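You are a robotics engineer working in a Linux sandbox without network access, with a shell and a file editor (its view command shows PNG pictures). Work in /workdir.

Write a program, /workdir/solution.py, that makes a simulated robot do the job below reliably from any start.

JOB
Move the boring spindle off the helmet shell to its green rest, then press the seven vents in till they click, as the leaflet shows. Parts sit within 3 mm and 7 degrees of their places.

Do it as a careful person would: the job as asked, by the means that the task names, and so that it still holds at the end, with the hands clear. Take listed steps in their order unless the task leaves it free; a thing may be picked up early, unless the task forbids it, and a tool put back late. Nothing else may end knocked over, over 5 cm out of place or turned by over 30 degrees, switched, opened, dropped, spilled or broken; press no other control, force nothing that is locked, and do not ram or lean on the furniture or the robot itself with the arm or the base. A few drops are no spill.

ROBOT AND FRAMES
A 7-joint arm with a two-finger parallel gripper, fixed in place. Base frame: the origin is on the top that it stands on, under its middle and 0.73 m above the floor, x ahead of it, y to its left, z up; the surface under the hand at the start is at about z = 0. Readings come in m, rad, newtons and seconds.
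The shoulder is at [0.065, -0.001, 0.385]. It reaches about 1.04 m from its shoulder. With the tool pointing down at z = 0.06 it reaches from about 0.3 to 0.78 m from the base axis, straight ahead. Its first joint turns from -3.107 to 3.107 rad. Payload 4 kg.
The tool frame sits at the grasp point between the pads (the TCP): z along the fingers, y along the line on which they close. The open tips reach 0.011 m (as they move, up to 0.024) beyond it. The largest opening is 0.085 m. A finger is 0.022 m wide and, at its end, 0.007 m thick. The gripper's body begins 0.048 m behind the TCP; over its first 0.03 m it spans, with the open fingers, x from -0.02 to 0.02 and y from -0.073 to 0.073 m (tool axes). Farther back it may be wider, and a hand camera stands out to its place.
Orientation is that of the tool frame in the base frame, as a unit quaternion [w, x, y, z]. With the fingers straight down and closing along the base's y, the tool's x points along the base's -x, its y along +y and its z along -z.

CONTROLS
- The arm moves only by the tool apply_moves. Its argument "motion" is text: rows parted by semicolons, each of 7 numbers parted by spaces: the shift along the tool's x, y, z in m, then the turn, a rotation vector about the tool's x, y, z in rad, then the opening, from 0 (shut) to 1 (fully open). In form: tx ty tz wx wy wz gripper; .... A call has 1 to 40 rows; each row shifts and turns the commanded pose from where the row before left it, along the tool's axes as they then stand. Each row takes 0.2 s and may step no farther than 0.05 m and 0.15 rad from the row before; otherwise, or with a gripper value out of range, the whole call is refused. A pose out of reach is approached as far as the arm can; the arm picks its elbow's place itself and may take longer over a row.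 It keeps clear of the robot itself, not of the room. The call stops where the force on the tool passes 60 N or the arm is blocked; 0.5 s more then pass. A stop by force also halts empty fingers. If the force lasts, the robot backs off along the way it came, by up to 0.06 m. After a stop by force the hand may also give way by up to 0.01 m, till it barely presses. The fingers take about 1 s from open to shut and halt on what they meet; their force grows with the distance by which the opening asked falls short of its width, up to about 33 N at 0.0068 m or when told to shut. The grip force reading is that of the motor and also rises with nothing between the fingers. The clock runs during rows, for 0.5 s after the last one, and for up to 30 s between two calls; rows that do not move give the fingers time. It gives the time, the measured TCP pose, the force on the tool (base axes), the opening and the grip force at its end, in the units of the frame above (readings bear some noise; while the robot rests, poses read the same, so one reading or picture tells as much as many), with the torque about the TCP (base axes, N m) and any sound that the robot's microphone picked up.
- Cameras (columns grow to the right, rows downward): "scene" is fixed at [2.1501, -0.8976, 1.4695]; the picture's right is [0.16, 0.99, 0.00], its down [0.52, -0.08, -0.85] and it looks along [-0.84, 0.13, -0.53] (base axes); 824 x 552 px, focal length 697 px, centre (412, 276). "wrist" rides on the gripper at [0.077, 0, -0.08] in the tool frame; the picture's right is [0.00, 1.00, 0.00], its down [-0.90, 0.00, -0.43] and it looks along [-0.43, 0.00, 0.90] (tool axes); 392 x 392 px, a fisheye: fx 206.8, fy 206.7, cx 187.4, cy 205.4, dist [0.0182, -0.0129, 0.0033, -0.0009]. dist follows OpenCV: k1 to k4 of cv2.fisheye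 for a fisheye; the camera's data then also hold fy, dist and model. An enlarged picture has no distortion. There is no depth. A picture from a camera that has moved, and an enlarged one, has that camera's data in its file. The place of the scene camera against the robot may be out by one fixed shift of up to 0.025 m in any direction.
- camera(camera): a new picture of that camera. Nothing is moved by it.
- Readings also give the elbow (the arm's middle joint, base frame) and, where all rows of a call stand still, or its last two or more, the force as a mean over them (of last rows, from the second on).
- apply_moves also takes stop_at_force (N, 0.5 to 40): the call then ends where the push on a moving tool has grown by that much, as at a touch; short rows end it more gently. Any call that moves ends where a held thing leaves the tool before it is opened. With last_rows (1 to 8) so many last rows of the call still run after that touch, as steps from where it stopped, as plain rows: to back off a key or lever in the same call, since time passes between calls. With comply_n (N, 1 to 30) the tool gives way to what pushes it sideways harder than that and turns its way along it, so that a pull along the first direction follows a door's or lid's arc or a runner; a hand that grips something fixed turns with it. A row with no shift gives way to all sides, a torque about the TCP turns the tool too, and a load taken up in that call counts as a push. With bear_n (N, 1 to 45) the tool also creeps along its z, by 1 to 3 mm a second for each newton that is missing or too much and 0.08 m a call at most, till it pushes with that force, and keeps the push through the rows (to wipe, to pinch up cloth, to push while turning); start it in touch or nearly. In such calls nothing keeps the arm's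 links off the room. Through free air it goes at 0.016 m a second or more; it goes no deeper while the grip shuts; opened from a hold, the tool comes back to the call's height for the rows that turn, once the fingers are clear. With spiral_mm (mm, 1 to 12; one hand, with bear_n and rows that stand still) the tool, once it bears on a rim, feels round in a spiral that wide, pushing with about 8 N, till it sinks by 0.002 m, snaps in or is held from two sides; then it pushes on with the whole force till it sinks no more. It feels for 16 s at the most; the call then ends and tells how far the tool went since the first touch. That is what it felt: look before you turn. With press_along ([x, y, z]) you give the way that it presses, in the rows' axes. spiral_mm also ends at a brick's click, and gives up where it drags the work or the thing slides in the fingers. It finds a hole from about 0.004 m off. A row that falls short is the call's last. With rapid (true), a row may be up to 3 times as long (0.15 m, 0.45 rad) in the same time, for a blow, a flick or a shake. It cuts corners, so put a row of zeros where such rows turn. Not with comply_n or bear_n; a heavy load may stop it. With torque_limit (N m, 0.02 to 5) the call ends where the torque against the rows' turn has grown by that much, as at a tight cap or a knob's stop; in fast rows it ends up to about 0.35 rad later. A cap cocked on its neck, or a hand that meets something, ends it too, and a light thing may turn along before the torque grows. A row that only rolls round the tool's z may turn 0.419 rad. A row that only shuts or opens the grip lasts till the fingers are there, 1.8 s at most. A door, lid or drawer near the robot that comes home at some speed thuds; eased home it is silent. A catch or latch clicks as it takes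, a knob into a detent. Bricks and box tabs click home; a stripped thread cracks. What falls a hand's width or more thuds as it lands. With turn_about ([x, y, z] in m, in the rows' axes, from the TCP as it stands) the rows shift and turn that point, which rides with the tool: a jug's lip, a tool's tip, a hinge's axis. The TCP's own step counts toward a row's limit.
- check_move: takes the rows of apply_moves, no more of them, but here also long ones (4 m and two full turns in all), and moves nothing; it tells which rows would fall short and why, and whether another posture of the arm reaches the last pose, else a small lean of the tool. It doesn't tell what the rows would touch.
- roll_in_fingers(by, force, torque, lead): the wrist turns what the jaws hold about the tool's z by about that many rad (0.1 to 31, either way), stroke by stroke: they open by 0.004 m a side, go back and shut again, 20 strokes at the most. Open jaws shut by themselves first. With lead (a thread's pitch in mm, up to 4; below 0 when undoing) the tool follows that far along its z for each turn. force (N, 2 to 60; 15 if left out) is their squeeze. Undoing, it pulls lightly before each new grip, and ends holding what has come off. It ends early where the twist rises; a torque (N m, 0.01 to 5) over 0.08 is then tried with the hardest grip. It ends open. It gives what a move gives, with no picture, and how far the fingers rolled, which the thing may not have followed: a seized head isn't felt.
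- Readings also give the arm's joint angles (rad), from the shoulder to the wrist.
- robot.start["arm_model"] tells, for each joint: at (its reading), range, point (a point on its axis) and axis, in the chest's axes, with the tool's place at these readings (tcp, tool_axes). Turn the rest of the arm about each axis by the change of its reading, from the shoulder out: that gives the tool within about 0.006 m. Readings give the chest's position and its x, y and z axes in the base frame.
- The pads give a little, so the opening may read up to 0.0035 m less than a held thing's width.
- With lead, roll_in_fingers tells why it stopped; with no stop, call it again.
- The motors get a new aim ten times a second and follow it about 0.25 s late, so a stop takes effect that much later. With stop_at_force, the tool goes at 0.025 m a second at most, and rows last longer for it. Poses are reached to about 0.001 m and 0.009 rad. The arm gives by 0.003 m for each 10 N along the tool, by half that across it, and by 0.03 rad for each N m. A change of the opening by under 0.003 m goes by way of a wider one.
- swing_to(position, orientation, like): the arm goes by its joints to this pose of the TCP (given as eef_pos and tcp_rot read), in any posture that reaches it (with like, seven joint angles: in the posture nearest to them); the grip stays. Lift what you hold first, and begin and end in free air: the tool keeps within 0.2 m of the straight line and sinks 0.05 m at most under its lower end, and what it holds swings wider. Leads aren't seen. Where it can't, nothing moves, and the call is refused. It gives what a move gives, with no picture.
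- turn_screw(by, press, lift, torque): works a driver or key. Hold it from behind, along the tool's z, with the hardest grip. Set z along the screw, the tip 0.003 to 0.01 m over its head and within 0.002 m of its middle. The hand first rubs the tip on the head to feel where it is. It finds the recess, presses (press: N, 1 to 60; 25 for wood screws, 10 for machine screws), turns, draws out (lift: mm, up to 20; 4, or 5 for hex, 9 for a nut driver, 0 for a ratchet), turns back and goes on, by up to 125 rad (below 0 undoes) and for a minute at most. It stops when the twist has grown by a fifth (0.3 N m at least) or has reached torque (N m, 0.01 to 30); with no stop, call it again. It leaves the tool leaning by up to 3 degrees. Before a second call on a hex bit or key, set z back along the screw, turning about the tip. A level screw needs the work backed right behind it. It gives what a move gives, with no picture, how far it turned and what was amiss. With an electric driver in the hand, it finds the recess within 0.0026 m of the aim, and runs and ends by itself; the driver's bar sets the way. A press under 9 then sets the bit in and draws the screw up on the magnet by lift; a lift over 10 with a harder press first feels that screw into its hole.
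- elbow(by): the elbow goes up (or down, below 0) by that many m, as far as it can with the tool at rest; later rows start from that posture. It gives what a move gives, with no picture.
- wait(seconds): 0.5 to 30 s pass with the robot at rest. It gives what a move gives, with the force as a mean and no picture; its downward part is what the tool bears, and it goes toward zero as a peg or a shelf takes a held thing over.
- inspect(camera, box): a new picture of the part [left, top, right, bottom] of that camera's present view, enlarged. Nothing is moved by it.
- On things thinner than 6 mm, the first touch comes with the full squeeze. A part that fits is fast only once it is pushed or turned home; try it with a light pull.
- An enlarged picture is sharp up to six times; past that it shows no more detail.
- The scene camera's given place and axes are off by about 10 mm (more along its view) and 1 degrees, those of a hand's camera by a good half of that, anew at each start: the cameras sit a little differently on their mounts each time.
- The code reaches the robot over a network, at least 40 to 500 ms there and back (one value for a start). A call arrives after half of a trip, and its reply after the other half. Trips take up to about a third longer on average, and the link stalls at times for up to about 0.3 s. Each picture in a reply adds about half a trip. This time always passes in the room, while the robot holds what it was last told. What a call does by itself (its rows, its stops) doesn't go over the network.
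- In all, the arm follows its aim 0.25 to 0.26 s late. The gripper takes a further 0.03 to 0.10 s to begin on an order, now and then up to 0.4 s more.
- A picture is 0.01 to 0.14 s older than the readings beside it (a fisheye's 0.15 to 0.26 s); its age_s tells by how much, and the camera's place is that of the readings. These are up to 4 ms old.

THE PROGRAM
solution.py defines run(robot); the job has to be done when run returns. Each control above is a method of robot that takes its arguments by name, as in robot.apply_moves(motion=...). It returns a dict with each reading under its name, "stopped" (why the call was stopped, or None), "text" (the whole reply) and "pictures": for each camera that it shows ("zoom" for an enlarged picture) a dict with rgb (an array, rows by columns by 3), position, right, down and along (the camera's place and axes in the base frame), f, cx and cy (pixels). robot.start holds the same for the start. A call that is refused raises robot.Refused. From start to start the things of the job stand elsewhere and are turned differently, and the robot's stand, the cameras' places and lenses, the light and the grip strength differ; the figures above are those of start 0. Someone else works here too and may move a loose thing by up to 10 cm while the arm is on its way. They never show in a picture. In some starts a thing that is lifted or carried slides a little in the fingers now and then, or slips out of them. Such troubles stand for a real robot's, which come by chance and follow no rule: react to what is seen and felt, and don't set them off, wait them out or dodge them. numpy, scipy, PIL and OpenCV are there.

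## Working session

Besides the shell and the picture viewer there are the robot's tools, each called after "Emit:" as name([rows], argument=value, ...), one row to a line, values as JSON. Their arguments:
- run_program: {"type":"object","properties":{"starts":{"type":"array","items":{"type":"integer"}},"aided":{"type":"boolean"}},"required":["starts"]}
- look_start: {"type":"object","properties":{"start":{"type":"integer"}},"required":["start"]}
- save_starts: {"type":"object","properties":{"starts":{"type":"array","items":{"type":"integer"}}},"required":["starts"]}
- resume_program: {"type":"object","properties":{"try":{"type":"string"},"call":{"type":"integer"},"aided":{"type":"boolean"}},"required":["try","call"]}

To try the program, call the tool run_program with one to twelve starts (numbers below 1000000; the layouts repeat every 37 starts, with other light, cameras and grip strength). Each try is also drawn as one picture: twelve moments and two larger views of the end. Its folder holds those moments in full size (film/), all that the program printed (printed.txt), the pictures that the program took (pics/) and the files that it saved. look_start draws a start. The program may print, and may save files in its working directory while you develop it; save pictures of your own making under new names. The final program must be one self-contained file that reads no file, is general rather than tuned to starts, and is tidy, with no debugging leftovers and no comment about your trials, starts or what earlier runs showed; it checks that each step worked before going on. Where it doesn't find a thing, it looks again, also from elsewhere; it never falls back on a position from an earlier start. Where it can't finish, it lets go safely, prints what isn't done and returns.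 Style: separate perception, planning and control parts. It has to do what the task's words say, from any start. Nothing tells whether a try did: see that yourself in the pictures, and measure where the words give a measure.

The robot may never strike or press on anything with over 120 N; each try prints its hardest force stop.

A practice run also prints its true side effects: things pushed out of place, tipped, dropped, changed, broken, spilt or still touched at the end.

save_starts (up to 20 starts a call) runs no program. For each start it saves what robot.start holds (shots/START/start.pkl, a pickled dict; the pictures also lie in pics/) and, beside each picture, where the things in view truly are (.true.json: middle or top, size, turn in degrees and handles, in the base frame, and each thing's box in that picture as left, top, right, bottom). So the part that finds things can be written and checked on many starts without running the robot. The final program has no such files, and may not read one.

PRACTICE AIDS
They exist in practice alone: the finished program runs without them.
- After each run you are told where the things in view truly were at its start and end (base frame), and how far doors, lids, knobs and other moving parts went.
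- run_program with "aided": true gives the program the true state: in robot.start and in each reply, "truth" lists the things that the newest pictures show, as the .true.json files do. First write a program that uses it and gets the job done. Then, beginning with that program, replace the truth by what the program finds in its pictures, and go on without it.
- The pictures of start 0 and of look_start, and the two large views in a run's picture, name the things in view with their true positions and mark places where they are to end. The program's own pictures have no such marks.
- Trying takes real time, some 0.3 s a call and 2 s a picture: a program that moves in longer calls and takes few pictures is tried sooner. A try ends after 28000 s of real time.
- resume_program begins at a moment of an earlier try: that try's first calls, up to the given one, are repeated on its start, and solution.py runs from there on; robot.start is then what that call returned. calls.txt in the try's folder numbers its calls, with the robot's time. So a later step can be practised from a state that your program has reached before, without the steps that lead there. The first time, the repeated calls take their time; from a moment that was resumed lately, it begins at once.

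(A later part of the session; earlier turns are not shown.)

```bash
cd /workdir && cat src/40_job.py
```

```text
# ======================================================================================
# The job
# ======================================================================================


class Job:
    """The steps of the job. `held` is what is in the fingers (tool frame), `failed` the grips
    that did not work, and `unsettled` tells that the jig may have been nudged."""

    def __init__(self, robot):
        self.robot, self.arm = robot, Arm(robot)
        self.survey = self.world = self.rack_holes = None
        self.held = self.lost_at = None
        self.failed, self.unsettled = [], False
        self.chance = np.random.default_rng(0)
        self.left = ["spindle to its rest"] + [f"{collar.colour} vent" for collar in COLLARS]

    def do(self):
        """The steps in the leaflet's order; `left` keeps those that are not done yet."""
        self.attempt(self.locate_jig, 2)
        self.attempt(self.calibrate_camera, 3)
        self.attempt(self.park_spindle, 10)
        self.left.pop(0)
        self.attempt(self.note_vents, 3)
        for number in range(len(COLLARS)):
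            seating, self.failed = seating_costs(self.world, self.survey.seat(number)), []
            self.attempt(lambda: self.fit_vent(number, seating), 30)
            self.world.seated.append(self.survey.seat(number))
            self.left.pop(0)

    def attempt(self, step, times):
        """Repeat a step until it reports that it is done."""
        reason = "it did not work out"
        for _ in range(times):
            try:
                if step():
                    return
            except Setback as setback:
                log("SETBACK", setback)  #dbg
                reason = setback
                if self.held and not self.arm.holding:
                    self.note_loss()
        raise Setback(reason)

    def note_loss(self):
        """What was held has fallen: get the hand out of its way and let it come to rest."""
        arm = self.arm
        if isinstance(self.held, Spindle):
            self.world.spindle, self.unsettled = replace(self.held.out_of(arm.tool), score=0), True
        self.held, self.lost_at = None, arm.tool.p * [1, 1, 0]
        arm.line(arm.aim.shifted(0.05 * UP))
        arm.grip(WIDE)
        arm.pause(2)

    def check_grip(self):
        if self.held and not self.arm.holding:
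            raise Setback("what was held slipped out of the fingers")

    def balls(self):
        """The hand and its load, in the tool frame."""
        vent = [(0, 0, PAD_TIP, 0.018)]
        load = spindle_balls(self.held) if isinstance(self.held, Spindle) else vent
        return np.r_[hand_balls(max(self.arm.opening, self.arm.width)), load]

    def travel(self, options):
        """Go to the entry of the first of the stations that can be reached, and return it."""
        arm = self.arm
        for station in islice(varied(options), 12):
            now, before = arm.posture, arm.reply
            near = norm(arm.aim.p - station.entry.p) < 0.03
            if near and np.abs(now - station.posture).max() < 0.25:
                there = arm.line(station.entry)
            else:
                there = self.follow(plan_route(self.world, now, station.posture, self.balls(),
                                               bool(self.held), self.chance))
            self.check_grip()
            if arm.reply is not before and arm.reply["stopped"]:
                raise Setback("the arm was stopped on its way")
            no_approach = np.allclose(station.pose.p, station.entry.p)
            if there and (no_approach or arm.can_reach(station.pose)):
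                return station
        raise Setback("there was no free way to go")

    def follow(self, route):
        """Swing from posture to posture; whether the arm got to the last."""
        log("  route", route and len(route) - 1, route and self.held and np.round(self.world.jig.local(fingertips(tool_at(np.array(route)))), 2).tolist())  #dbg
        for start, goal in zip(route, route[1:]):
            self.check_grip()
            if not self.arm.swing(start, goal):
                return False
        return bool(route)

    def view_from(self, eye, yaws, costs=0.0):
        """Put the camera at the eye, or failing that near it."""
        shifts = np.r_[[(0, 0, 0)], 0.06 * spokes(UP, 6), 0.13 * spokes(UP, 6), [0.06 * UP]]
        self.travel(vantages(self.world, self.arm.posture, eye + shifts, yaws,
                             costs + 25 * norm(shifts)[:, None]))

    def in_view(self, points):
        eye = self.arm.tool.out(CAMERA.p)
        return (self.world.in_sight(eye, points)
                & clear_of_hand(self.arm.tool, max(self.arm.opening, self.arm.width), points))

    # ---- finding the jig ----

    def locate_jig(self):
        """Find the jig roughly, and again from right over it; look round if it is not in view."""
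        pictures, arm = self.robot.start["pictures"], self.arm
        jig = find_jig(Picture(pictures["wrist"])) or find_jig(Picture(pictures["scene"]))
        for k in range(8):
            if jig:
                self.world = world_at_first(jig)
                aside = 0.05 * min(k, 1) * spokes(UP, 8)[k]
                self.view_from(jig.out([0.08, -0.03, 0.56] + aside), circle(8))
            else:
                raised = arm.aim.shifted(UP * max(0.0, 0.52 - arm.aim.p[2]))
                arm.line(Frame(raised.p, turn(UP * (1.2, 1.2, -2.4, -1.2, -1.2)[k % 5]) @ raised.R))
            seen = find_jig(arm.look())
            if seen and jig:
                self.survey = Survey(seen, np.zeros(6), np.zeros((len(MARKS), 2)))
                self.world = world_at_first(seen)
                return True
            jig = jig or seen or find_jig(arm.overview())
        raise Setback("the jig with the spindle and the rest was not found")

    def view_marks(self, eyes, usable):
        """Pictures of the usable marks from the eyes (jig frame), the hand turned anew for each."""
        arm, views, used = self.arm, [], []
        marks = np.array([disc.centre for disc, _ in self.survey.discs()])
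        groups = np.split(np.arange(len(marks)), np.cumsum([len(COLLARS) - 1, len(RACKS[0])]))
        for eye in eyes:
            yaws = circle(16)
            self.view_from(self.survey.jig.out(eye), yaws,
                           sum(4 * np.exp(-wrap(yaws - yaw) ** 2 / 0.8) for yaw in used))
            used.append(np.arctan2(-arm.aim.R[1, 0], -arm.aim.R[0, 0]))
            eye, unhidden = arm.tool.out(CAMERA.p), usable & self.in_view(marks + 0.012 * UP)
            for group in groups:
                rays = unit(marks[group[unhidden[group]]] - eye)
                if len(rays):
                    half = angle(rays, rays.mean(0)).max() * 0.35 + 0.04
                    views.append((arm.zoom(eye + unit(rays.mean(0)) * 0.35, half).data, unhidden))
        return views

    def calibrate_camera(self):
        """Look at the jig from four sides and fit its place and the camera's mounting error."""
        self.arm.grip(FULL_OPENING)
        views = self.view_marks([(0.2, -0.06, 0.48), (0.02, -0.13, 0.48), (-0.17, -0.02, 0.48),
                                 (0.07, 0.1, 0.48)], True)
        keep("calib", (self.survey, views))  #dbg
        survey, misses = calibrate(self.survey, views, UNKNOWN)
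        log("calibrated", survey.jig.p, np.degrees(np.arctan2(survey.jig.R[1, 0], survey.jig.R[0, 0])), survey.mount, survey.offsets.ravel(), len(misses), np.median(misses), np.mean(misses < 0.001))  #dbg
        log("collars", np.array([c.within(survey.jig).centre for c in survey.collars()[1:]]).ravel() * 1000, "truth", true_thing("spindle"))  #dbg
        if np.sum(misses < 0.001) < 14 or np.median(misses) > 0.001:
            self.locate_jig()
            raise Setback("the camera could not be calibrated on the jig")
        self.survey, self.world = survey, world_at_first(survey.jig)
        self.arm.mount = survey.mount + CLOSE_UP
        self.rack_holes = np.array([disc.centre for disc, radius in survey.discs()
                                    if radius == RACK_HOLE_RADIUS])
        return True

    def resurvey(self):
        """Sight the open collars and the rest anew, in case the jig has been nudged."""
        usable = np.array([radius != RACK_HOLE_RADIUS for _, radius in self.survey.discs()])
        usable[:max(0, len(self.world.seated) - 1)] = False
        views = self.view_marks([(0.13, -0.08, 0.46), (0.1, 0.03, 0.48)], usable)
        survey, misses = calibrate(self.survey, views, NUDGED)
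        log("resurvey", (survey.numbers() - self.survey.numbers())[:3] * 1000, misses * 1000)  #dbg
        if np.median(misses) < 0.002:
            self.survey = survey

    # ---- the spindle ----

    def park_spindle(self):
        """One round of getting the spindle onto its rest; whether it stands there."""
        arm, world = self.arm, self.world
        if not self.held:
            if not world.spindle.score:
                world.spindle = self.find_spindle()
            if self.unsettled:
                self.resurvey()
                self.note_vents()
                self.unsettled = False
            if stands_on(world.spindle, self.survey.rest()):
                return True
            self.pick_spindle()
        self.lift_spindle()
        options = rest_stations(world, arm.posture, self.held, self.survey.rest())
        if options:
            self.travel(options)
            self.seat_spindle()
        else:
            self.lay_spindle_down()
        return False

    def find_spindle(self):
        """Look from several sides, first where it was last, till the spindle's pose is sure."""
        arm, cap, eyes, views = self.arm, self.world.spindle.cap, [], []
        for _ in range(8):
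            height = max(0.2, 0.44 - cap[2])
            self.travel(vantages_round(self.world, arm.posture, cap, height, eyes[-3:]))
            eyes.append(arm.tool.out(CAMERA.p))
            seen = find_cap(arm.look(), cap, self.survey.jig)
            if seen is None:
                seen = find_cap(arm.overview(), cap, self.survey.jig)
                anywhere = self.survey.jig.out([*self.chance.uniform(-0.2, 0.2, 2), 0])
                cap = anywhere if seen is None else seen
                continue
            cap = seen
            view = CapView(arm.zoom(cap, 0.15), cap)
            if view.shows_cap:
                views.append(view)
            for count in range(min(len(views), 3), 1, -1):
                spindle = fit_spindle(views[-count:])
                log("spindle", round(spindle.score, 2), spindle.out(0.061 * UP), np.degrees(angle(spindle.R[:, 2], UP)), spindle.R[:, 2], true_thing("spindle"))  #dbg
                if spindle.score > SURE:
                    return spindle
        raise Setback("the spindle was not found")

    def confirm_spindle(self):
        """Check in a picture from close by that the spindle is where it is thought to be."""
        spindle = self.world.spindle
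        view = CapView(self.arm.zoom(spindle.centre, 0.09), spindle.centre)
        seen = settle_spindle([view], [spindle])
        log("confirm spindle", seen.score, seen.cap - spindle.cap, np.degrees(angle(seen.R[:, 2], spindle.R[:, 2])))  #dbg
        if not (seen.score > LIKELY and norm(seen.cap - spindle.cap) < 0.006):
            self.world.spindle = replace(spindle, score=0)
            raise Setback("the spindle has moved")

    def pick_spindle(self):
        """Grip the spindle, after a last look from close by."""
        arm, world, spindle = self.arm, self.world, self.world.spindle
        holds = resting_costs(world, self.survey.rest())
        station = self.travel(spindle_stations(world, arm.posture, spindle, holds, self.failed))
        arm.grip(station.opening)
        log("pick spindle", station.cost, spindle.within(station.pose).p, spindle.within(station.pose).R[:, 2], station.opening)  #dbg
        self.confirm_spindle()
        if arm.line(station.pose, stop_at_force=6):
            arm.grip(0)
        if not (arm.holding and 0.034 < arm.width < 0.049):
            self.failed.append(station.pose)
            world.spindle = replace(spindle, score=0)
            arm.grip(station.opening)
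            arm.line(station.entry)
            raise Setback("the grip on the spindle failed")
        self.held, world.spindle = spindle.within(station.pose), None

    def look_at_held_spindle(self):
        """Measure how the spindle sits in the fingers, and return where it is."""
        arm = self.arm
        self.check_grip()
        picture = arm.zoom(arm.tool.out(self.held.out(0.09 * UP)), 0.08)
        self.check_grip()
        seen = spindle_in_hand(picture, arm.tool, self.held)
        log("spindle in hand", round(seen.score, 2), seen.p * 1000, np.degrees(np.arcsin(seen.R[:2, 2])), "centre", seen.out_of(arm.tool).out(0.061 * UP), np.degrees(angle(seen.out_of(arm.tool).R[:, 2], UP)), true_thing("spindle"), arm.reply["ft_torque"])  #dbg
        if seen.score > LIKELY:
            self.held = seen
        return self.held.out_of(arm.tool)

    def lift_spindle(self):
        """Lift the spindle till a picture shows that it hangs clear of everything."""
        arm = self.arm

        def shift():
            balls = self.balls()
            return way_out(self.world, np.c_[arm.tool.out(balls[:, :3]), balls[:, 3]])

        for _ in range(4):
            if shift().any():
                arm.line(arm.aim.shifted(shift() + 0.008 * UP), 0.008, stop_at_force=16)
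            self.look_at_held_spindle()
            if not shift().any():
                return
        self.failed.append(arm.aim)
        self.release_spindle()
        raise Setback("the spindle could not be lifted clear")

    def seat_spindle(self):
        """Lower the bit into the rest's hole, and let go once the flange is seen to be down."""
        arm, rest = self.arm, self.survey.rest()
        spindle = self.look_at_held_spindle()
        for offset in np.r_[[(0, 0, 0)], 0.002 * spokes(UP, 5)]:
            for _ in range(4):
                upright = Frame(rest + offset, turn_onto(spindle.R[:, 2], UP) @ spindle.R)
                goal, before = tool_holding(self.held, upright), self.held
                if not arm.line(goal.shifted(UP * (SPINDLE_BIT + 0.01)), 0.01):
                    raise Setback("the spindle could not be brought over its rest")
                spindle = self.look_at_held_spindle()
                if norm(self.held.p - before.p) < 0.0015:
                    break
            arm.line(goal.shifted(-0.012 * UP), 0.003, stop_at_force=7)
            if stands_on(self.look_at_held_spindle(), rest):
                return self.release_spindle()
            arm.line(arm.aim.shifted(UP * (SPINDLE_BIT + 0.01)), 0.005)
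            spindle = self.look_at_held_spindle()
        raise Setback("the spindle did not enter its rest")

    def lay_spindle_down(self):
        arm = self.arm
        holds = resting_costs(self.world, self.survey.rest())
        station = self.travel(lay_down_stations(self.world, arm.posture, self.held, holds))
        arm.line(station.pose.shifted(-0.025 * UP), 0.003, stop_at_force=8)
        self.check_grip()
        self.release_spindle()

    def release_spindle(self):
        arm = self.arm
        self.world.spindle, self.held = self.held.out_of(arm.tool), None
        arm.grip(0.062)
        arm.line(arm.aim.backed(0.07), 0.012)
        self.confirm_spindle()

    # ---- finding vents ----

    def scan(self, picture, cells):
        """Note the vents that the picture shows at the cells, and return them."""
        world, found = self.world, []
        crowded, bolts = cells[world.beside_shell(cells)], world.jig.out(CLAMPS)
        for vent in find_vents(picture, cells, crowded, self.rack_holes, bolts):
            if vent.score < SURE and picture.pixel_size(vent.centre) > 0.00045:
                vent = fit_vent(self.arm.zoom(vent.centre, 0.03), vent.centre, ALL_AXES, 0.005)
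            plain = vent.colour in ("red", "blue") and vent.score > LIKELY
            log("  saw", vent.colour, round(vent.score, 2), vent.centre, vent.axis, true_error(vent))  #dbg
            new = all(norm(vent.centre - other.centre) > 0.018 for other in found + world.seated)
            if new and (plain or vent.colour and vent.score > SURE):
                found.append(world.settled(vent, picture.camera.p))
        world.loose = found + [old for old in world.loose
                               if all(norm(old.centre - vent.centre) > 0.018 for vent in found)]
        return found

    def note_vents(self):
        self.arm.grip(WIDE)
        self.search(lambda: len(self.world.loose) >= len(COLLARS), self.survey.jig.p, 1)
        return True

    def search(self, enough, near, rounds):
        """Look the table over, starting near a point, until `enough` is found."""
        arm, world = self.arm, self.world
        for k in range(rounds):
            cells = world.cells(steps(-0.58, 0.58, 0.02), steps(-0.34, 0.36, 0.02))
            if k == 0:
                cells = cells[np.all(np.abs(world.jig.local(cells)) < (0.43, 0.29, 0.05), 1)]
            visited = []
            for _ in range(12):
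                cells = self.scan_from_here(cells, near, enough)
                if enough():
                    return
                weights = 1 / (1 + (norm(cells - near) / 0.25) ** 4)
                options = search_stations(world, arm.posture, cells, weights, visited)
                if not options:
                    break
                visited.append(self.travel(options).pose.out(CAMERA.p))

    def scan_from_here(self, cells, near, enough):
        """Scan the cells that are in good view, tile by tile; returns the others."""
        eye = self.arm.tool.out(CAMERA.p)
        good = self.in_view(cells) & (angle(eye - cells, UP) < 0.7) & (norm(eye - cells) < 0.56)
        unseen, least = np.ones(len(cells), bool), min(6, max(1, good.sum() // 2))
        while not enough():
            points = cells[good & unseen]
            counts = (norm(points[:, None] - points) < 0.1).sum(1)
            if not len(points) or counts.max() < least:
                break
            picture = self.arm.zoom(points[np.argmax(counts / (1 + norm(points - near)))], 0.115)
            shown = good & picture.shows(cells, 0.016)
            if not (shown & unseen).any():
                break
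            log("  tile", cells[shown].mean(0), (shown & unseen).sum(), "of", unseen.sum())  #dbg
            self.scan(picture, cells[shown])
            unseen &= ~shown
        return cells[unseen]

    # ---- handling vents ----

    def fit_vent(self, number, seating):
        """One round of getting a vent into its seat; whether it is in."""
        if self.unsettled:
            self.resurvey()
            self.unsettled = False
        seat = self.survey.seat(number)
        if not self.held:
            self.pick(*self.choose(seat.colour, seating), seating)
        if insertable(self.held) and seat_stations(self.world, None, self.held, seat):
            return self.insert(seat)
        self.put_down(seating)
        return False

    def choose(self, colour, seating):
        """The vent of that colour that is best to grip, and the ways to grip it."""
        arm, world = self.arm, self.world

        def known():
            return [vent for vent in world.loose if vent.colour == colour]

        if not known():
            self.search(known, self.survey.jig.p if self.lost_at is None else self.lost_at, 3)
        if not known():
            raise DeadEnd(f"no {colour} vent was found")
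        for anyhow in (False, True):
            ways = [grasp_stations(world, arm.posture, vent, seating, self.failed, anyhow)
                    for vent in known()]
            choices = [choice for choice in zip(known(), ways) if choice[1]]
            if choices:
                return min(choices, key=lambda choice: choice[1][0].cost)
        self.nudge(known()[-1], seating)
        raise Setback(f"the {colour} vent lies where it cannot be gripped")

    def nudge(self, vent, seating):
        """Push a vent towards a better place if the fingers get at it, and look at it anew."""
        arm, world = self.arm, self.world
        options = nudge_stations(world, arm.posture, vent, seating, self.failed)
        if options:
            arm.grip(0)
            station = self.travel(options)
            log("nudge", station.cost, world.jig.local(vent.centre), (station.pose.p - station.entry.p) @ world.jig.R, station.pose.R[:, 2] @ world.jig.R)  #dbg
            self.failed.append(station.pose)
            arm.line(station.pose, 0.004, stop_at_force=5)
            arm.line(arm.aim.backed(0.04), 0.01, stop_at_force=8)
        self.travel(vantages_round(world, arm.posture, vent.centre, 0.27, [arm.tool.out(CAMERA.p)]))
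        arm.grip(WIDE)
        self.look_again(vent)

    def pick(self, vent, options, seating):
        """Grip the vent, after a last look from close by, and lift it."""
        arm, world = self.arm, self.world
        for fresh in (False, True, True, True):
            seen_from = arm.aim
            station = self.travel(options)
            log("pick", vent.colour, vent.centre, vent.axis, "cost", station.cost, "held", vent.within(station.pose).centre, vent.within(station.pose).axis, station.opening, "J", world.jig.local(vent.centre))  #dbg
            arm.grip(station.opening)
            if fresh and norm(seen_from.p - station.entry.p) < 0.04:
                break
            self.failed.append(station.pose)
            vent = self.look_again(vent)
            self.failed.pop()
            options = grasp_stations(world, arm.posture, vent, seating, self.failed, True)
        arm.line(station.pose, 0.005, stop_at_force=7)
        if norm(arm.tool.p - station.pose.p) < 0.005:
            arm.grip(0)
        if not (arm.holding and arm.width < 0.031):
            self.failed.append(station.pose)
            arm.grip(station.opening)
            arm.line(station.entry)
            raise Setback("the grip on the vent failed")
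        self.held = vent.within(arm.aim)
        world.loose.remove(vent)
        lifted = arm.aim.shifted(0.011 * UP)
        arm.path([(lifted, 0.006), (lifted.backed(0.018), 0.01)])
        self.look_in_hand()

    def look_again(self, vent):
        """The vent as it now lies, seen from close by."""
        world = self.world
        x, y, _ = world.jig.local(vent.centre)
        cells = world.cells(steps(x - 0.04, x + 0.04, 0.01), steps(y - 0.04, y + 0.04, 0.01))
        world.loose.remove(vent)
        picture = self.arm.zoom(vent.centre, 0.05)
        found = [seen for seen in self.scan(picture, cells[picture.shows(cells, 0.01)])
                 if seen.colour == vent.colour]
        if not found:
            self.lost_at = vent.centre
            raise Setback("the vent has been moved")
        return min(found, key=lambda seen: norm(seen.centre - vent.centre))

    def look_in_hand(self, play=0.003):
        """Measure how the vent sits in the fingers; whether that is about as it was thought to."""
        arm, before = self.arm, self.held
        self.check_grip()
        picture = arm.zoom(arm.tool.out(before.centre), 0.024)
        self.check_grip()
        seen = vent_in_hand(picture, arm.tool, before)
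        log("in hand", round(seen.score, 2), seen.centre, seen.axis, "expected", self.held.centre, self.held.axis, true_error(seen.out_of(arm.tool), arm.tool))  #dbg
        if seen.score > (LIKELY + SURE) / 2:
            self.held = seen
        slid, swung = norm(before.centre - self.held.centre), angle(before.axis, self.held.axis)
        return slid < play and swung < 0.15

    def insert(self, seat):
        """Bring the held vent to its hole, push it home and let go; whether it is in."""
        arm = self.arm
        self.travel(sheltered_stations(self.world, arm.posture, self.held, seat))
        if not self.look_in_hand():
            return False
        goal = tool_for(self.held, seat, arm.aim.R)

        def over(gap):
            return goal.shifted(gap * seat.axis)

        def short(pose):
            return (pose.p - goal.p) @ seat.axis

        def push(depth, force):
            way = -(short(arm.aim) + depth) * seat.axis
            arm.line(arm.aim.shifted(way), 0.001, stop_at_force=force)
            log("pushed", short(arm.tool), arm.heard)  #dbg

        def stuck():
            return arm.holding and not arm.clicked

        arm.heard = ""
        arm.path([(over(HOVER), 0.035), (over(STEM_LENGTH + 0.005), 0.016),
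                  (over(STEM_LENGTH - 0.002), 0.0025)])
        log("mouth", (arm.tool.p - goal.p) @ axes_along(seat.axis) * 1000, arm.reply["contact_force"])  #dbg
        if stuck():
            arm.line(goal, 0.0015, stop_at_force=7)
        if stuck() and short(arm.tool) > STEM_LENGTH - 0.0015:
            arm.feel_in(-seat.axis, 12)
        if arm.holding:
            push(0.008, 18)
        if stuck() and short(arm.tool) < STEM_LENGTH / 2:
            push(0.016, 12)
        if stuck() and short(arm.tool) > STEM_LENGTH / 2:
            arm.line(over(0.03), 0.005)
            if arm.holding:
                self.unsettled = True
                raise Setback("the vent did not enter its hole")
        if arm.holding:
            arm.line(arm.tool)
            arm.grip(RELEASED)
        self.held = None
        arm.line(over(0.05))
        arm.grip(WIDE)
        return self.check_seat(seat)

    def check_seat(self, seat):
        """Whether the vent is home; one that stands proud is pressed with the fingertips."""
        arm = self.arm
        for _ in range(3):
            seen = fit_vent(arm.zoom(seat.centre, 0.03), seat.centre, [seat.axis], 0.008)
            proud = (seen.centre - seat.centre) @ seat.axis
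            log("SEAT", round(seen.score, 2), seen.colour, (seen.centre - seat.centre) @ self.survey.jig.R * 1000, "proud", proud, "tilt", np.degrees(angle(seen.axis, seat.axis)), seen.within(self.survey.jig).centre, seen.within(self.survey.jig).axis, arm.heard[:8], true_error(seat, self.survey.jig))  #dbg
            if not arm.clicked and (seen.score < LIKELY or seen.colour != seat.colour):
                self.lost_at = seat.centre * [1, 1, 0]
                return False
            if arm.clicked and (proud < 0.004 or seen.score < LIKELY):
                return True
            self.press(seat)
        return proud < 0.002

    def press(self, seat):
        """Press on the vent in that seat with the shut fingers."""
        arm = self.arm
        arm.grip(0)
        tips = [Part(FINGERS_ALONG * (PAD_TIP + HEAD_HALF), -FINGERS_ALONG)]
        for lean in (0.35, -0.35):
            axis = np.array([np.sin(lean), 0, -np.cos(lean)])
            tips.append(Part(PAD_CORNERS[int(lean < 0)] - axis * HEAD_HALF, axis))
        station = self.travel(option for tip in tips
                              for option in seat_stations(self.world, arm.posture, tip, seat)[:3])
        arm.line(station.pose.shifted(-0.009 * seat.axis), 0.0015, stop_at_force=24)
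        arm.line(station.entry.shifted(0.015 * seat.axis))
        arm.grip(WIDE)

    def put_down(self, seating):
        """Stand or lay the held vent in a free place, to grip it anew."""
        arm = self.arm
        station = self.travel(put_down_stations(self.world, arm.posture, self.held, seating))
        target = self.held.out_of(station.pose)
        log("put down", target.centre, target.axis)  #dbg
        if not self.look_in_hand(0.008):
            return
        goal = tool_for(self.held, target, arm.aim.R)
        arm.line(goal.shifted(0.006 * UP), 0.008)
        arm.line(goal.shifted(-0.003 * UP), 0.001, stop_at_force=3)
        arm.grip(WIDE)
        self.held = None
        self.world.loose.append(target)
        arm.line(arm.aim.backed(0.055), 0.012)

    def withdraw(self):
        """Put whatever is held down, in a free place if there is one, and lift the hand clear."""
        arm = self.arm

        def let_go():
            if isinstance(self.held, Spindle):
                self.lift_spindle()
                self.lay_spindle_down()
            elif self.held:
                self.put_down(np.zeros(len(LEANS)))
            return not self.held

        try:
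            self.attempt(let_go, 3)
        except Setback:
            arm.line(arm.aim.shifted(-arm.aim.p[2] * UP), 0.01, stop_at_force=5)
            arm.grip(arm.width + 0.015)
        arm.line(arm.aim.shifted(0.06 * UP), stop_at_force=10)


def run(robot):
    """Do the job, or as much of it as can be done, and end with the hand empty and clear."""
    job = Job(robot)
    try:
        job.do()
        print("Done: the spindle is on its rest and the seven vents have clicked in.")
    except (Setback, DeadEnd, robot.Refused) as trouble:
        print(f"Stopped, as {trouble}. Not done: {', '.join(job.left)}.")
    try:
        job.withdraw()
    except robot.Refused as trouble:
        print(f"The hand is not clear, as {trouble}.")
```

```bash
cd /workdir && cat tools/show.py; ls runs/036_start109/pics | grep png | tr '\n' ' ' | cut -c1-4000; echo; cut -c1-110 runs/036_start109/calls.txt | awk 'NR>=230 && NR<=440' | tr '\n' ';'
```

```text
import sys,glob
from PIL import Image,ImageDraw
r=sys.argv[1].split(':'); run=glob.glob(f'runs/{int(r[0]):03d}_start{r[1] if len(r)>1 else "*"}')[0]; a,b=int(sys.argv[2]),int(sys.argv[3]); cols=int(sys.argv[4]) if len(sys.argv)>4 else 5; sz=int(sys.argv[5]) if len(sys.argv)>5 else 300
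fs=[f for f in sorted(glob.glob(run+'/pics/*.png'),key=lambda f:int(f.split('/')[-1].split('_')[0])) if a<=int(f.split('/')[-1].split('_')[0])<=b]
W=Image.new('RGB',(sz*cols,sz*((len(fs)+cols-1)//cols)))
for k,f in enumerate(fs):
    i=Image.open(f).convert('RGB'); s=min(i.size); i=i.crop(((i.width-s)//2,0,(i.width+s)//2,s)).resize((sz,sz),Image.LANCZOS)
    ImageDraw.Draw(i).text((3,3),f.split('/')[-1],fill=(255,0,255)); W.paste(i,(sz*(k%cols),sz*(k//cols)))
W.save('view/a.png')
000_scene.png 000_wrist.png 004_wrist.png 008_zoom.png 009_zoom.png 010_zoom.png 014_zoom.png 015_zoom.png 019_zoom.png 020_zoom.png 021_zoom.png 025_zoom.png 026_zoom.png 027_zoom.png 032_zoom.png 039_zoom.png 043_zoom.png 048_zoom.png 052_zoom.png 055_zoom.png 059_zoom.png 063_zoom.png 067_zoom.png 070_zoom.png 074_zoom.png 077_zoom.png 081_zoom.png 085_zoom.png 088_zoom.png 092_zoom.png 095_zoom.png 099_zoom.png 102_zoom.png 106_zoom.png 109_zoom.png 113_zoom.png 114_zoom.png 118_zoom.png 121_zoom.png 125_zoom.png 128_zoom.png 131_zoom.png 135_zoom.png 138_zoom.png 141_zoom.png 145_zoom.png 148_zoom.png 151_zoom.png 155_zoom.png 158_zoom.png 161_zoom.png 165_zoom.png 168_zoom.png 171_zoom.png 175_zoom.png 178_zoom.png 179_zoom.png 183_zoom.png 187_zoom.png 190_zoom.png 193_zoom.png 196_zoom.png 200_zoom.png 203_zoom.png 206_zoom.png 209_zoom.png 213_zoom.png 216_zoom.png 219_zoom.png 223_zoom.png 226_zoom.png 229_zoom.png 232_zoom.png 236_zoom.png 239_zoom.png 242_zoom.png 243_zoom.png 247_zoom.png 251_zoom.png 254_zoom.png 257_zoom.png 260_zoom.png 264_zoom.png 267_zoom.png 270_zoom.png 273_zoom.png 276_zoom.png 280_zoom.png 283_zoom.png 286_zoom.png 289_zoom.png 292_zoom.png 296_zoom.png 299_zoom.png 302_zoom.png 305_zoom.png 306_zoom.png 310_zoom.png 314_zoom.png 317_zoom.png 320_zoom.png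 323_zoom.png 326_zoom.png 330_zoom.png 333_zoom.png 336_zoom.png 339_zoom.png 342_zoom.png 345_zoom.png 349_zoom.png 352_zoom.png 355_zoom.png 358_zoom.png 361_zoom.png 365_zoom.png 368_zoom.png 371_zoom.png 375_zoom.png 378_zoom.png 379_zoom.png 381_zoom.png 382_zoom.png 383_zoom.png 384_zoom.png 388_zoom.png 389_zoom.png 393_zoom.png 401_zoom.png 407_zoom.png 417_zoom.png 424_zoom.png 428_zoom.png 438_zoom.png 444_zoom.png 451_zoom.png 463_zoom.png 470_zoom.png 479_zoom.png 488_zoom.png 495_zoom.png 502_zoom.png 511_zoom.png 512_zoom.png 513_zoom.png 514_zoom.png 515_zoom.png 519_zoom.png 520_zoom.png 521_zoom.png 522_zoom.png 523_zoom.png 524_zoom.png 525_zoom.png 526_zoom.png 530_zoom.png 531_zoom.png 532_zoom.png 533_zoom.png 538_zoom.png 542_zoom.png 546_zoom.png 549_zoom.png 554_zoom.png 557_zoom.png 561_zoom.png 565_zoom.png 569_zoom.png 572_zoom.png 576_zoom.png 580_zoom.png 584_zoom.png 587_zoom.png 591_zoom.png 595_zoom.png 599_zoom.png 602_zoom.png 606_zoom.png 610_zoom.png 614_zoom.png 617_zoom.png 621_zoom.png 625_zoom.png 629_zoom.png 632_zoom.png 636_zoom.png 640_zoom.png 644_zoom.png 647_zoom.png 

230 356.3 s inspect;231 359.2 s apply_moves;232 360.6 s wait;233 361.0 s inspect;234 362.9 s apply_moves;235 364.3 s wait;236 364.6 s inspect;237 367.7 s apply_moves;238 369.1 s wait;239 369.4 s inspect;240 372.3 s apply_moves;241 373.6 s wait;242 374.0 s inspect;243 376.1 s apply_moves;244 377.5 s wait;245 377.9 s inspect;246 380.9 s apply_moves;247 382.2 s wait;248 382.6 s inspect;249 385.2 s apply_moves;250 386.5 s wait;251 386.8 s inspect;252 388.8 s apply_moves;253 390.1 s wait;254 390.5 s inspect;255 393.6 s apply_moves;256 394.9 s wait;257 395.2 s inspect;258 397.9 s apply_moves;259 399.2 s wait;260 399.6 s inspect;261 401.4 s apply_moves;262 402.8 s wait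;263 403.2 s inspect;264 406.1 s apply_moves;265 407.5 s wait;266 407.8 s inspect;267 410.3 s apply_moves;268 411.7 s wait;269 412.0 s inspect;270 413.4 s inspect;271 415.3 s apply_moves;272 415.7 s check_move;273 417.0 s wait;274 417.4 s inspect;275 419.5 s apply_moves;276 420.8 s wait;277 421.2 s inspect;278 424.3 s apply_moves;279 425.6 s wait;280 426.0 s inspect;281 428.6 s apply_moves;282 430.0 s wait;283 430.3 s inspect;284 432.1 s apply_moves;285 433.5 s wait;286 433.8 s inspect;287 437.1 s apply_moves;288 438.5 s wait;289 438.9 s inspect;290 441.4 s apply_moves;291 442.8 s wait;292 443.1 s inspect;293 444.9 s apply_moves;294 446.2 s wait;295 446.6 s inspect;296 449.8 s apply_moves;297 451.1 s wait;298 451.5 s inspect;299 454.2 s apply_moves;300 455.6 s wait;301 455.9 s inspect;302 458.1 s apply_moves;303 459.4 s wait;304 459.8 s inspect;305 462.9 s apply_moves;306 464.2 s wait;307 464.6 s inspect;308 467.2 s apply_moves;309 468.6 s wait;310 468.9 s inspect;311 471.0 s apply_moves;312 472.4 s wait;313 472.7 s inspect;314 475.7 s apply_moves;315 477.1 s wait;316 477.4 s inspect;317 480.2 s apply_moves;318 481.6 s wait;319 481.9 s inspect;320 483.8 s apply_moves;321 485.1 s wait;322 485.5 s inspect;323 491.0 s apply_moves;324 492.4 s wait;325 492.7 s inspect;326 494.6 s apply_moves;327 496.0 s wait;328 496.3 s inspect;329 500.2 s apply_moves;330 501.5 s wait;331 501.9 s inspect;332 503.9 s apply_moves;333 506.0 s apply_moves;334 507.4 s wait;335 507.7 s inspect;336 509.7 s apply_moves;337 511.1 s wait;338 511.5 s inspect;339 520.2 s inspect;340 528.6 s inspect;341 531.8 s inspect;342 543.0 s inspect;343 543.7 s inspect;344 551.7 s swing_to;345 553.1 s wait;346 553.4 s inspect;347 559.9 s inspect;348 575.1 s swing_to;349 575.5 s check_move;350 576.8 s wait;351 577.2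 s inspect;352 583.2 s apply_moves;353 583.6 s check_move;354 586.8 s apply_moves;355 588.3 s apply_moves;356 589.9 s apply_moves;357 591.3 s wait;358 591.6 s inspect;359 599.7 s swing_to;360 602.1 s swing_to;361 603.7 s swing_to;362 604.1 s check_move;363 605.4 s wait;364 605.8 s inspect;365 607.9 s apply_moves;366 610.3 s apply_moves;367 611.6 s apply_moves;368 613.5 s apply_moves;369 617.0 s swing_to;370 618.2 s swing_to;371 618.6 s check_move;372 619.9 s wait;373 620.3 s inspect;374 629.5 s apply_moves;375 629.9 s check_move;376 633.1 s apply_moves;377 634.6 s apply_moves;378 636.3 s apply_moves;379 637.6 s wait;380 638.0 s inspect;381 642.1 s swing_to;382 642.5 s check_move;383 643.8 s wait;384 644.2 s inspect;385 646.9 s apply_moves;386 648.9 s apply_moves;387 652.4 s apply_moves;388 653.4 s apply_moves;389 654.7 s apply_moves;390 655.9 s apply_moves;391 657.2 s apply_moves;392 658.5 s wait;393 658.9 s inspect;394 662.6 s swing_to;395 665.9 s swing_to;396 669.4 s swing_to;397 669.8 s check_move;398 671.1 s wait;399 671.5 s inspect;400 677.0 s apply_moves;401 677.4 s check_move;402 680.4 s apply_moves;403 681.9 s apply_moves;404 683.7 s apply_moves;405 685.0 s wait;406 685.4 s inspect;407 688.9 s swing_to;408 691.4 s swing_to;409 692.6 s apply_moves;410 694.3 s apply_moves;411 697.2 s wait;412 699.2 s swing_to;413 701.1 s swing_to;414 703.5 s swing_to;415 703.9 s check_move;416 705.3 s wait;417 705.6 s inspect;418 709.4 s apply_moves;419 709.8 s check_move;420 712.8 s apply_moves;421 714.3 s apply_moves;422 716.0 s apply_moves;423 717.3 s wait;424 717.7 s inspect;425 722.5 s swing_to;426 724.1 s swing_to;427 727.2 s swing_to;428 728.9 s swing_to;429 730.9 s swing_to;430 731.2 s check_move;431 732.6 s wait;432 733.0 s inspect;433 735.2 s apply_moves;434 738.0 s apply_moves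;435 739.7 s apply_moves;436 741.5 s apply_moves;437 744.4 s swing_to;438 745.5 s swing_to;439 745.9 s check_move;440 747.2 s wait;
```

```bash
cd /workdir && python tools/show.py 36:109 32 114 6 260
```

```text
(no output)
```

View /workdir/view/a.png

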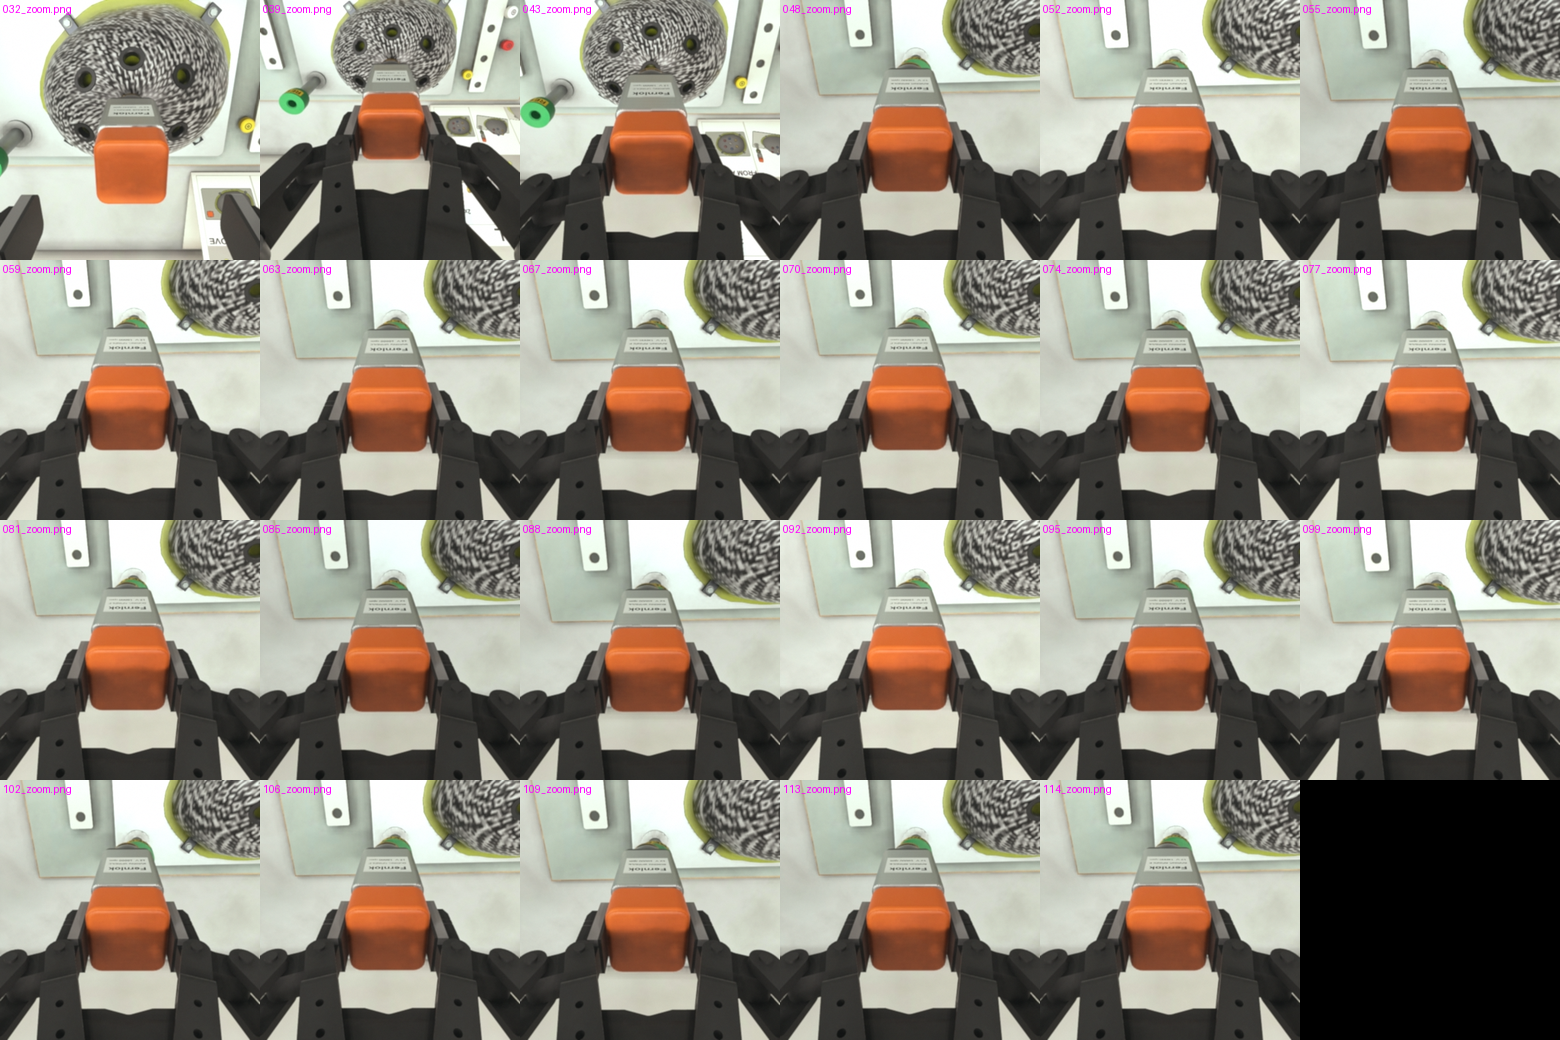

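```bash
cd /workdir && python tools/show.py 36:109 388 580 7 230
```

```text
(no output)
```

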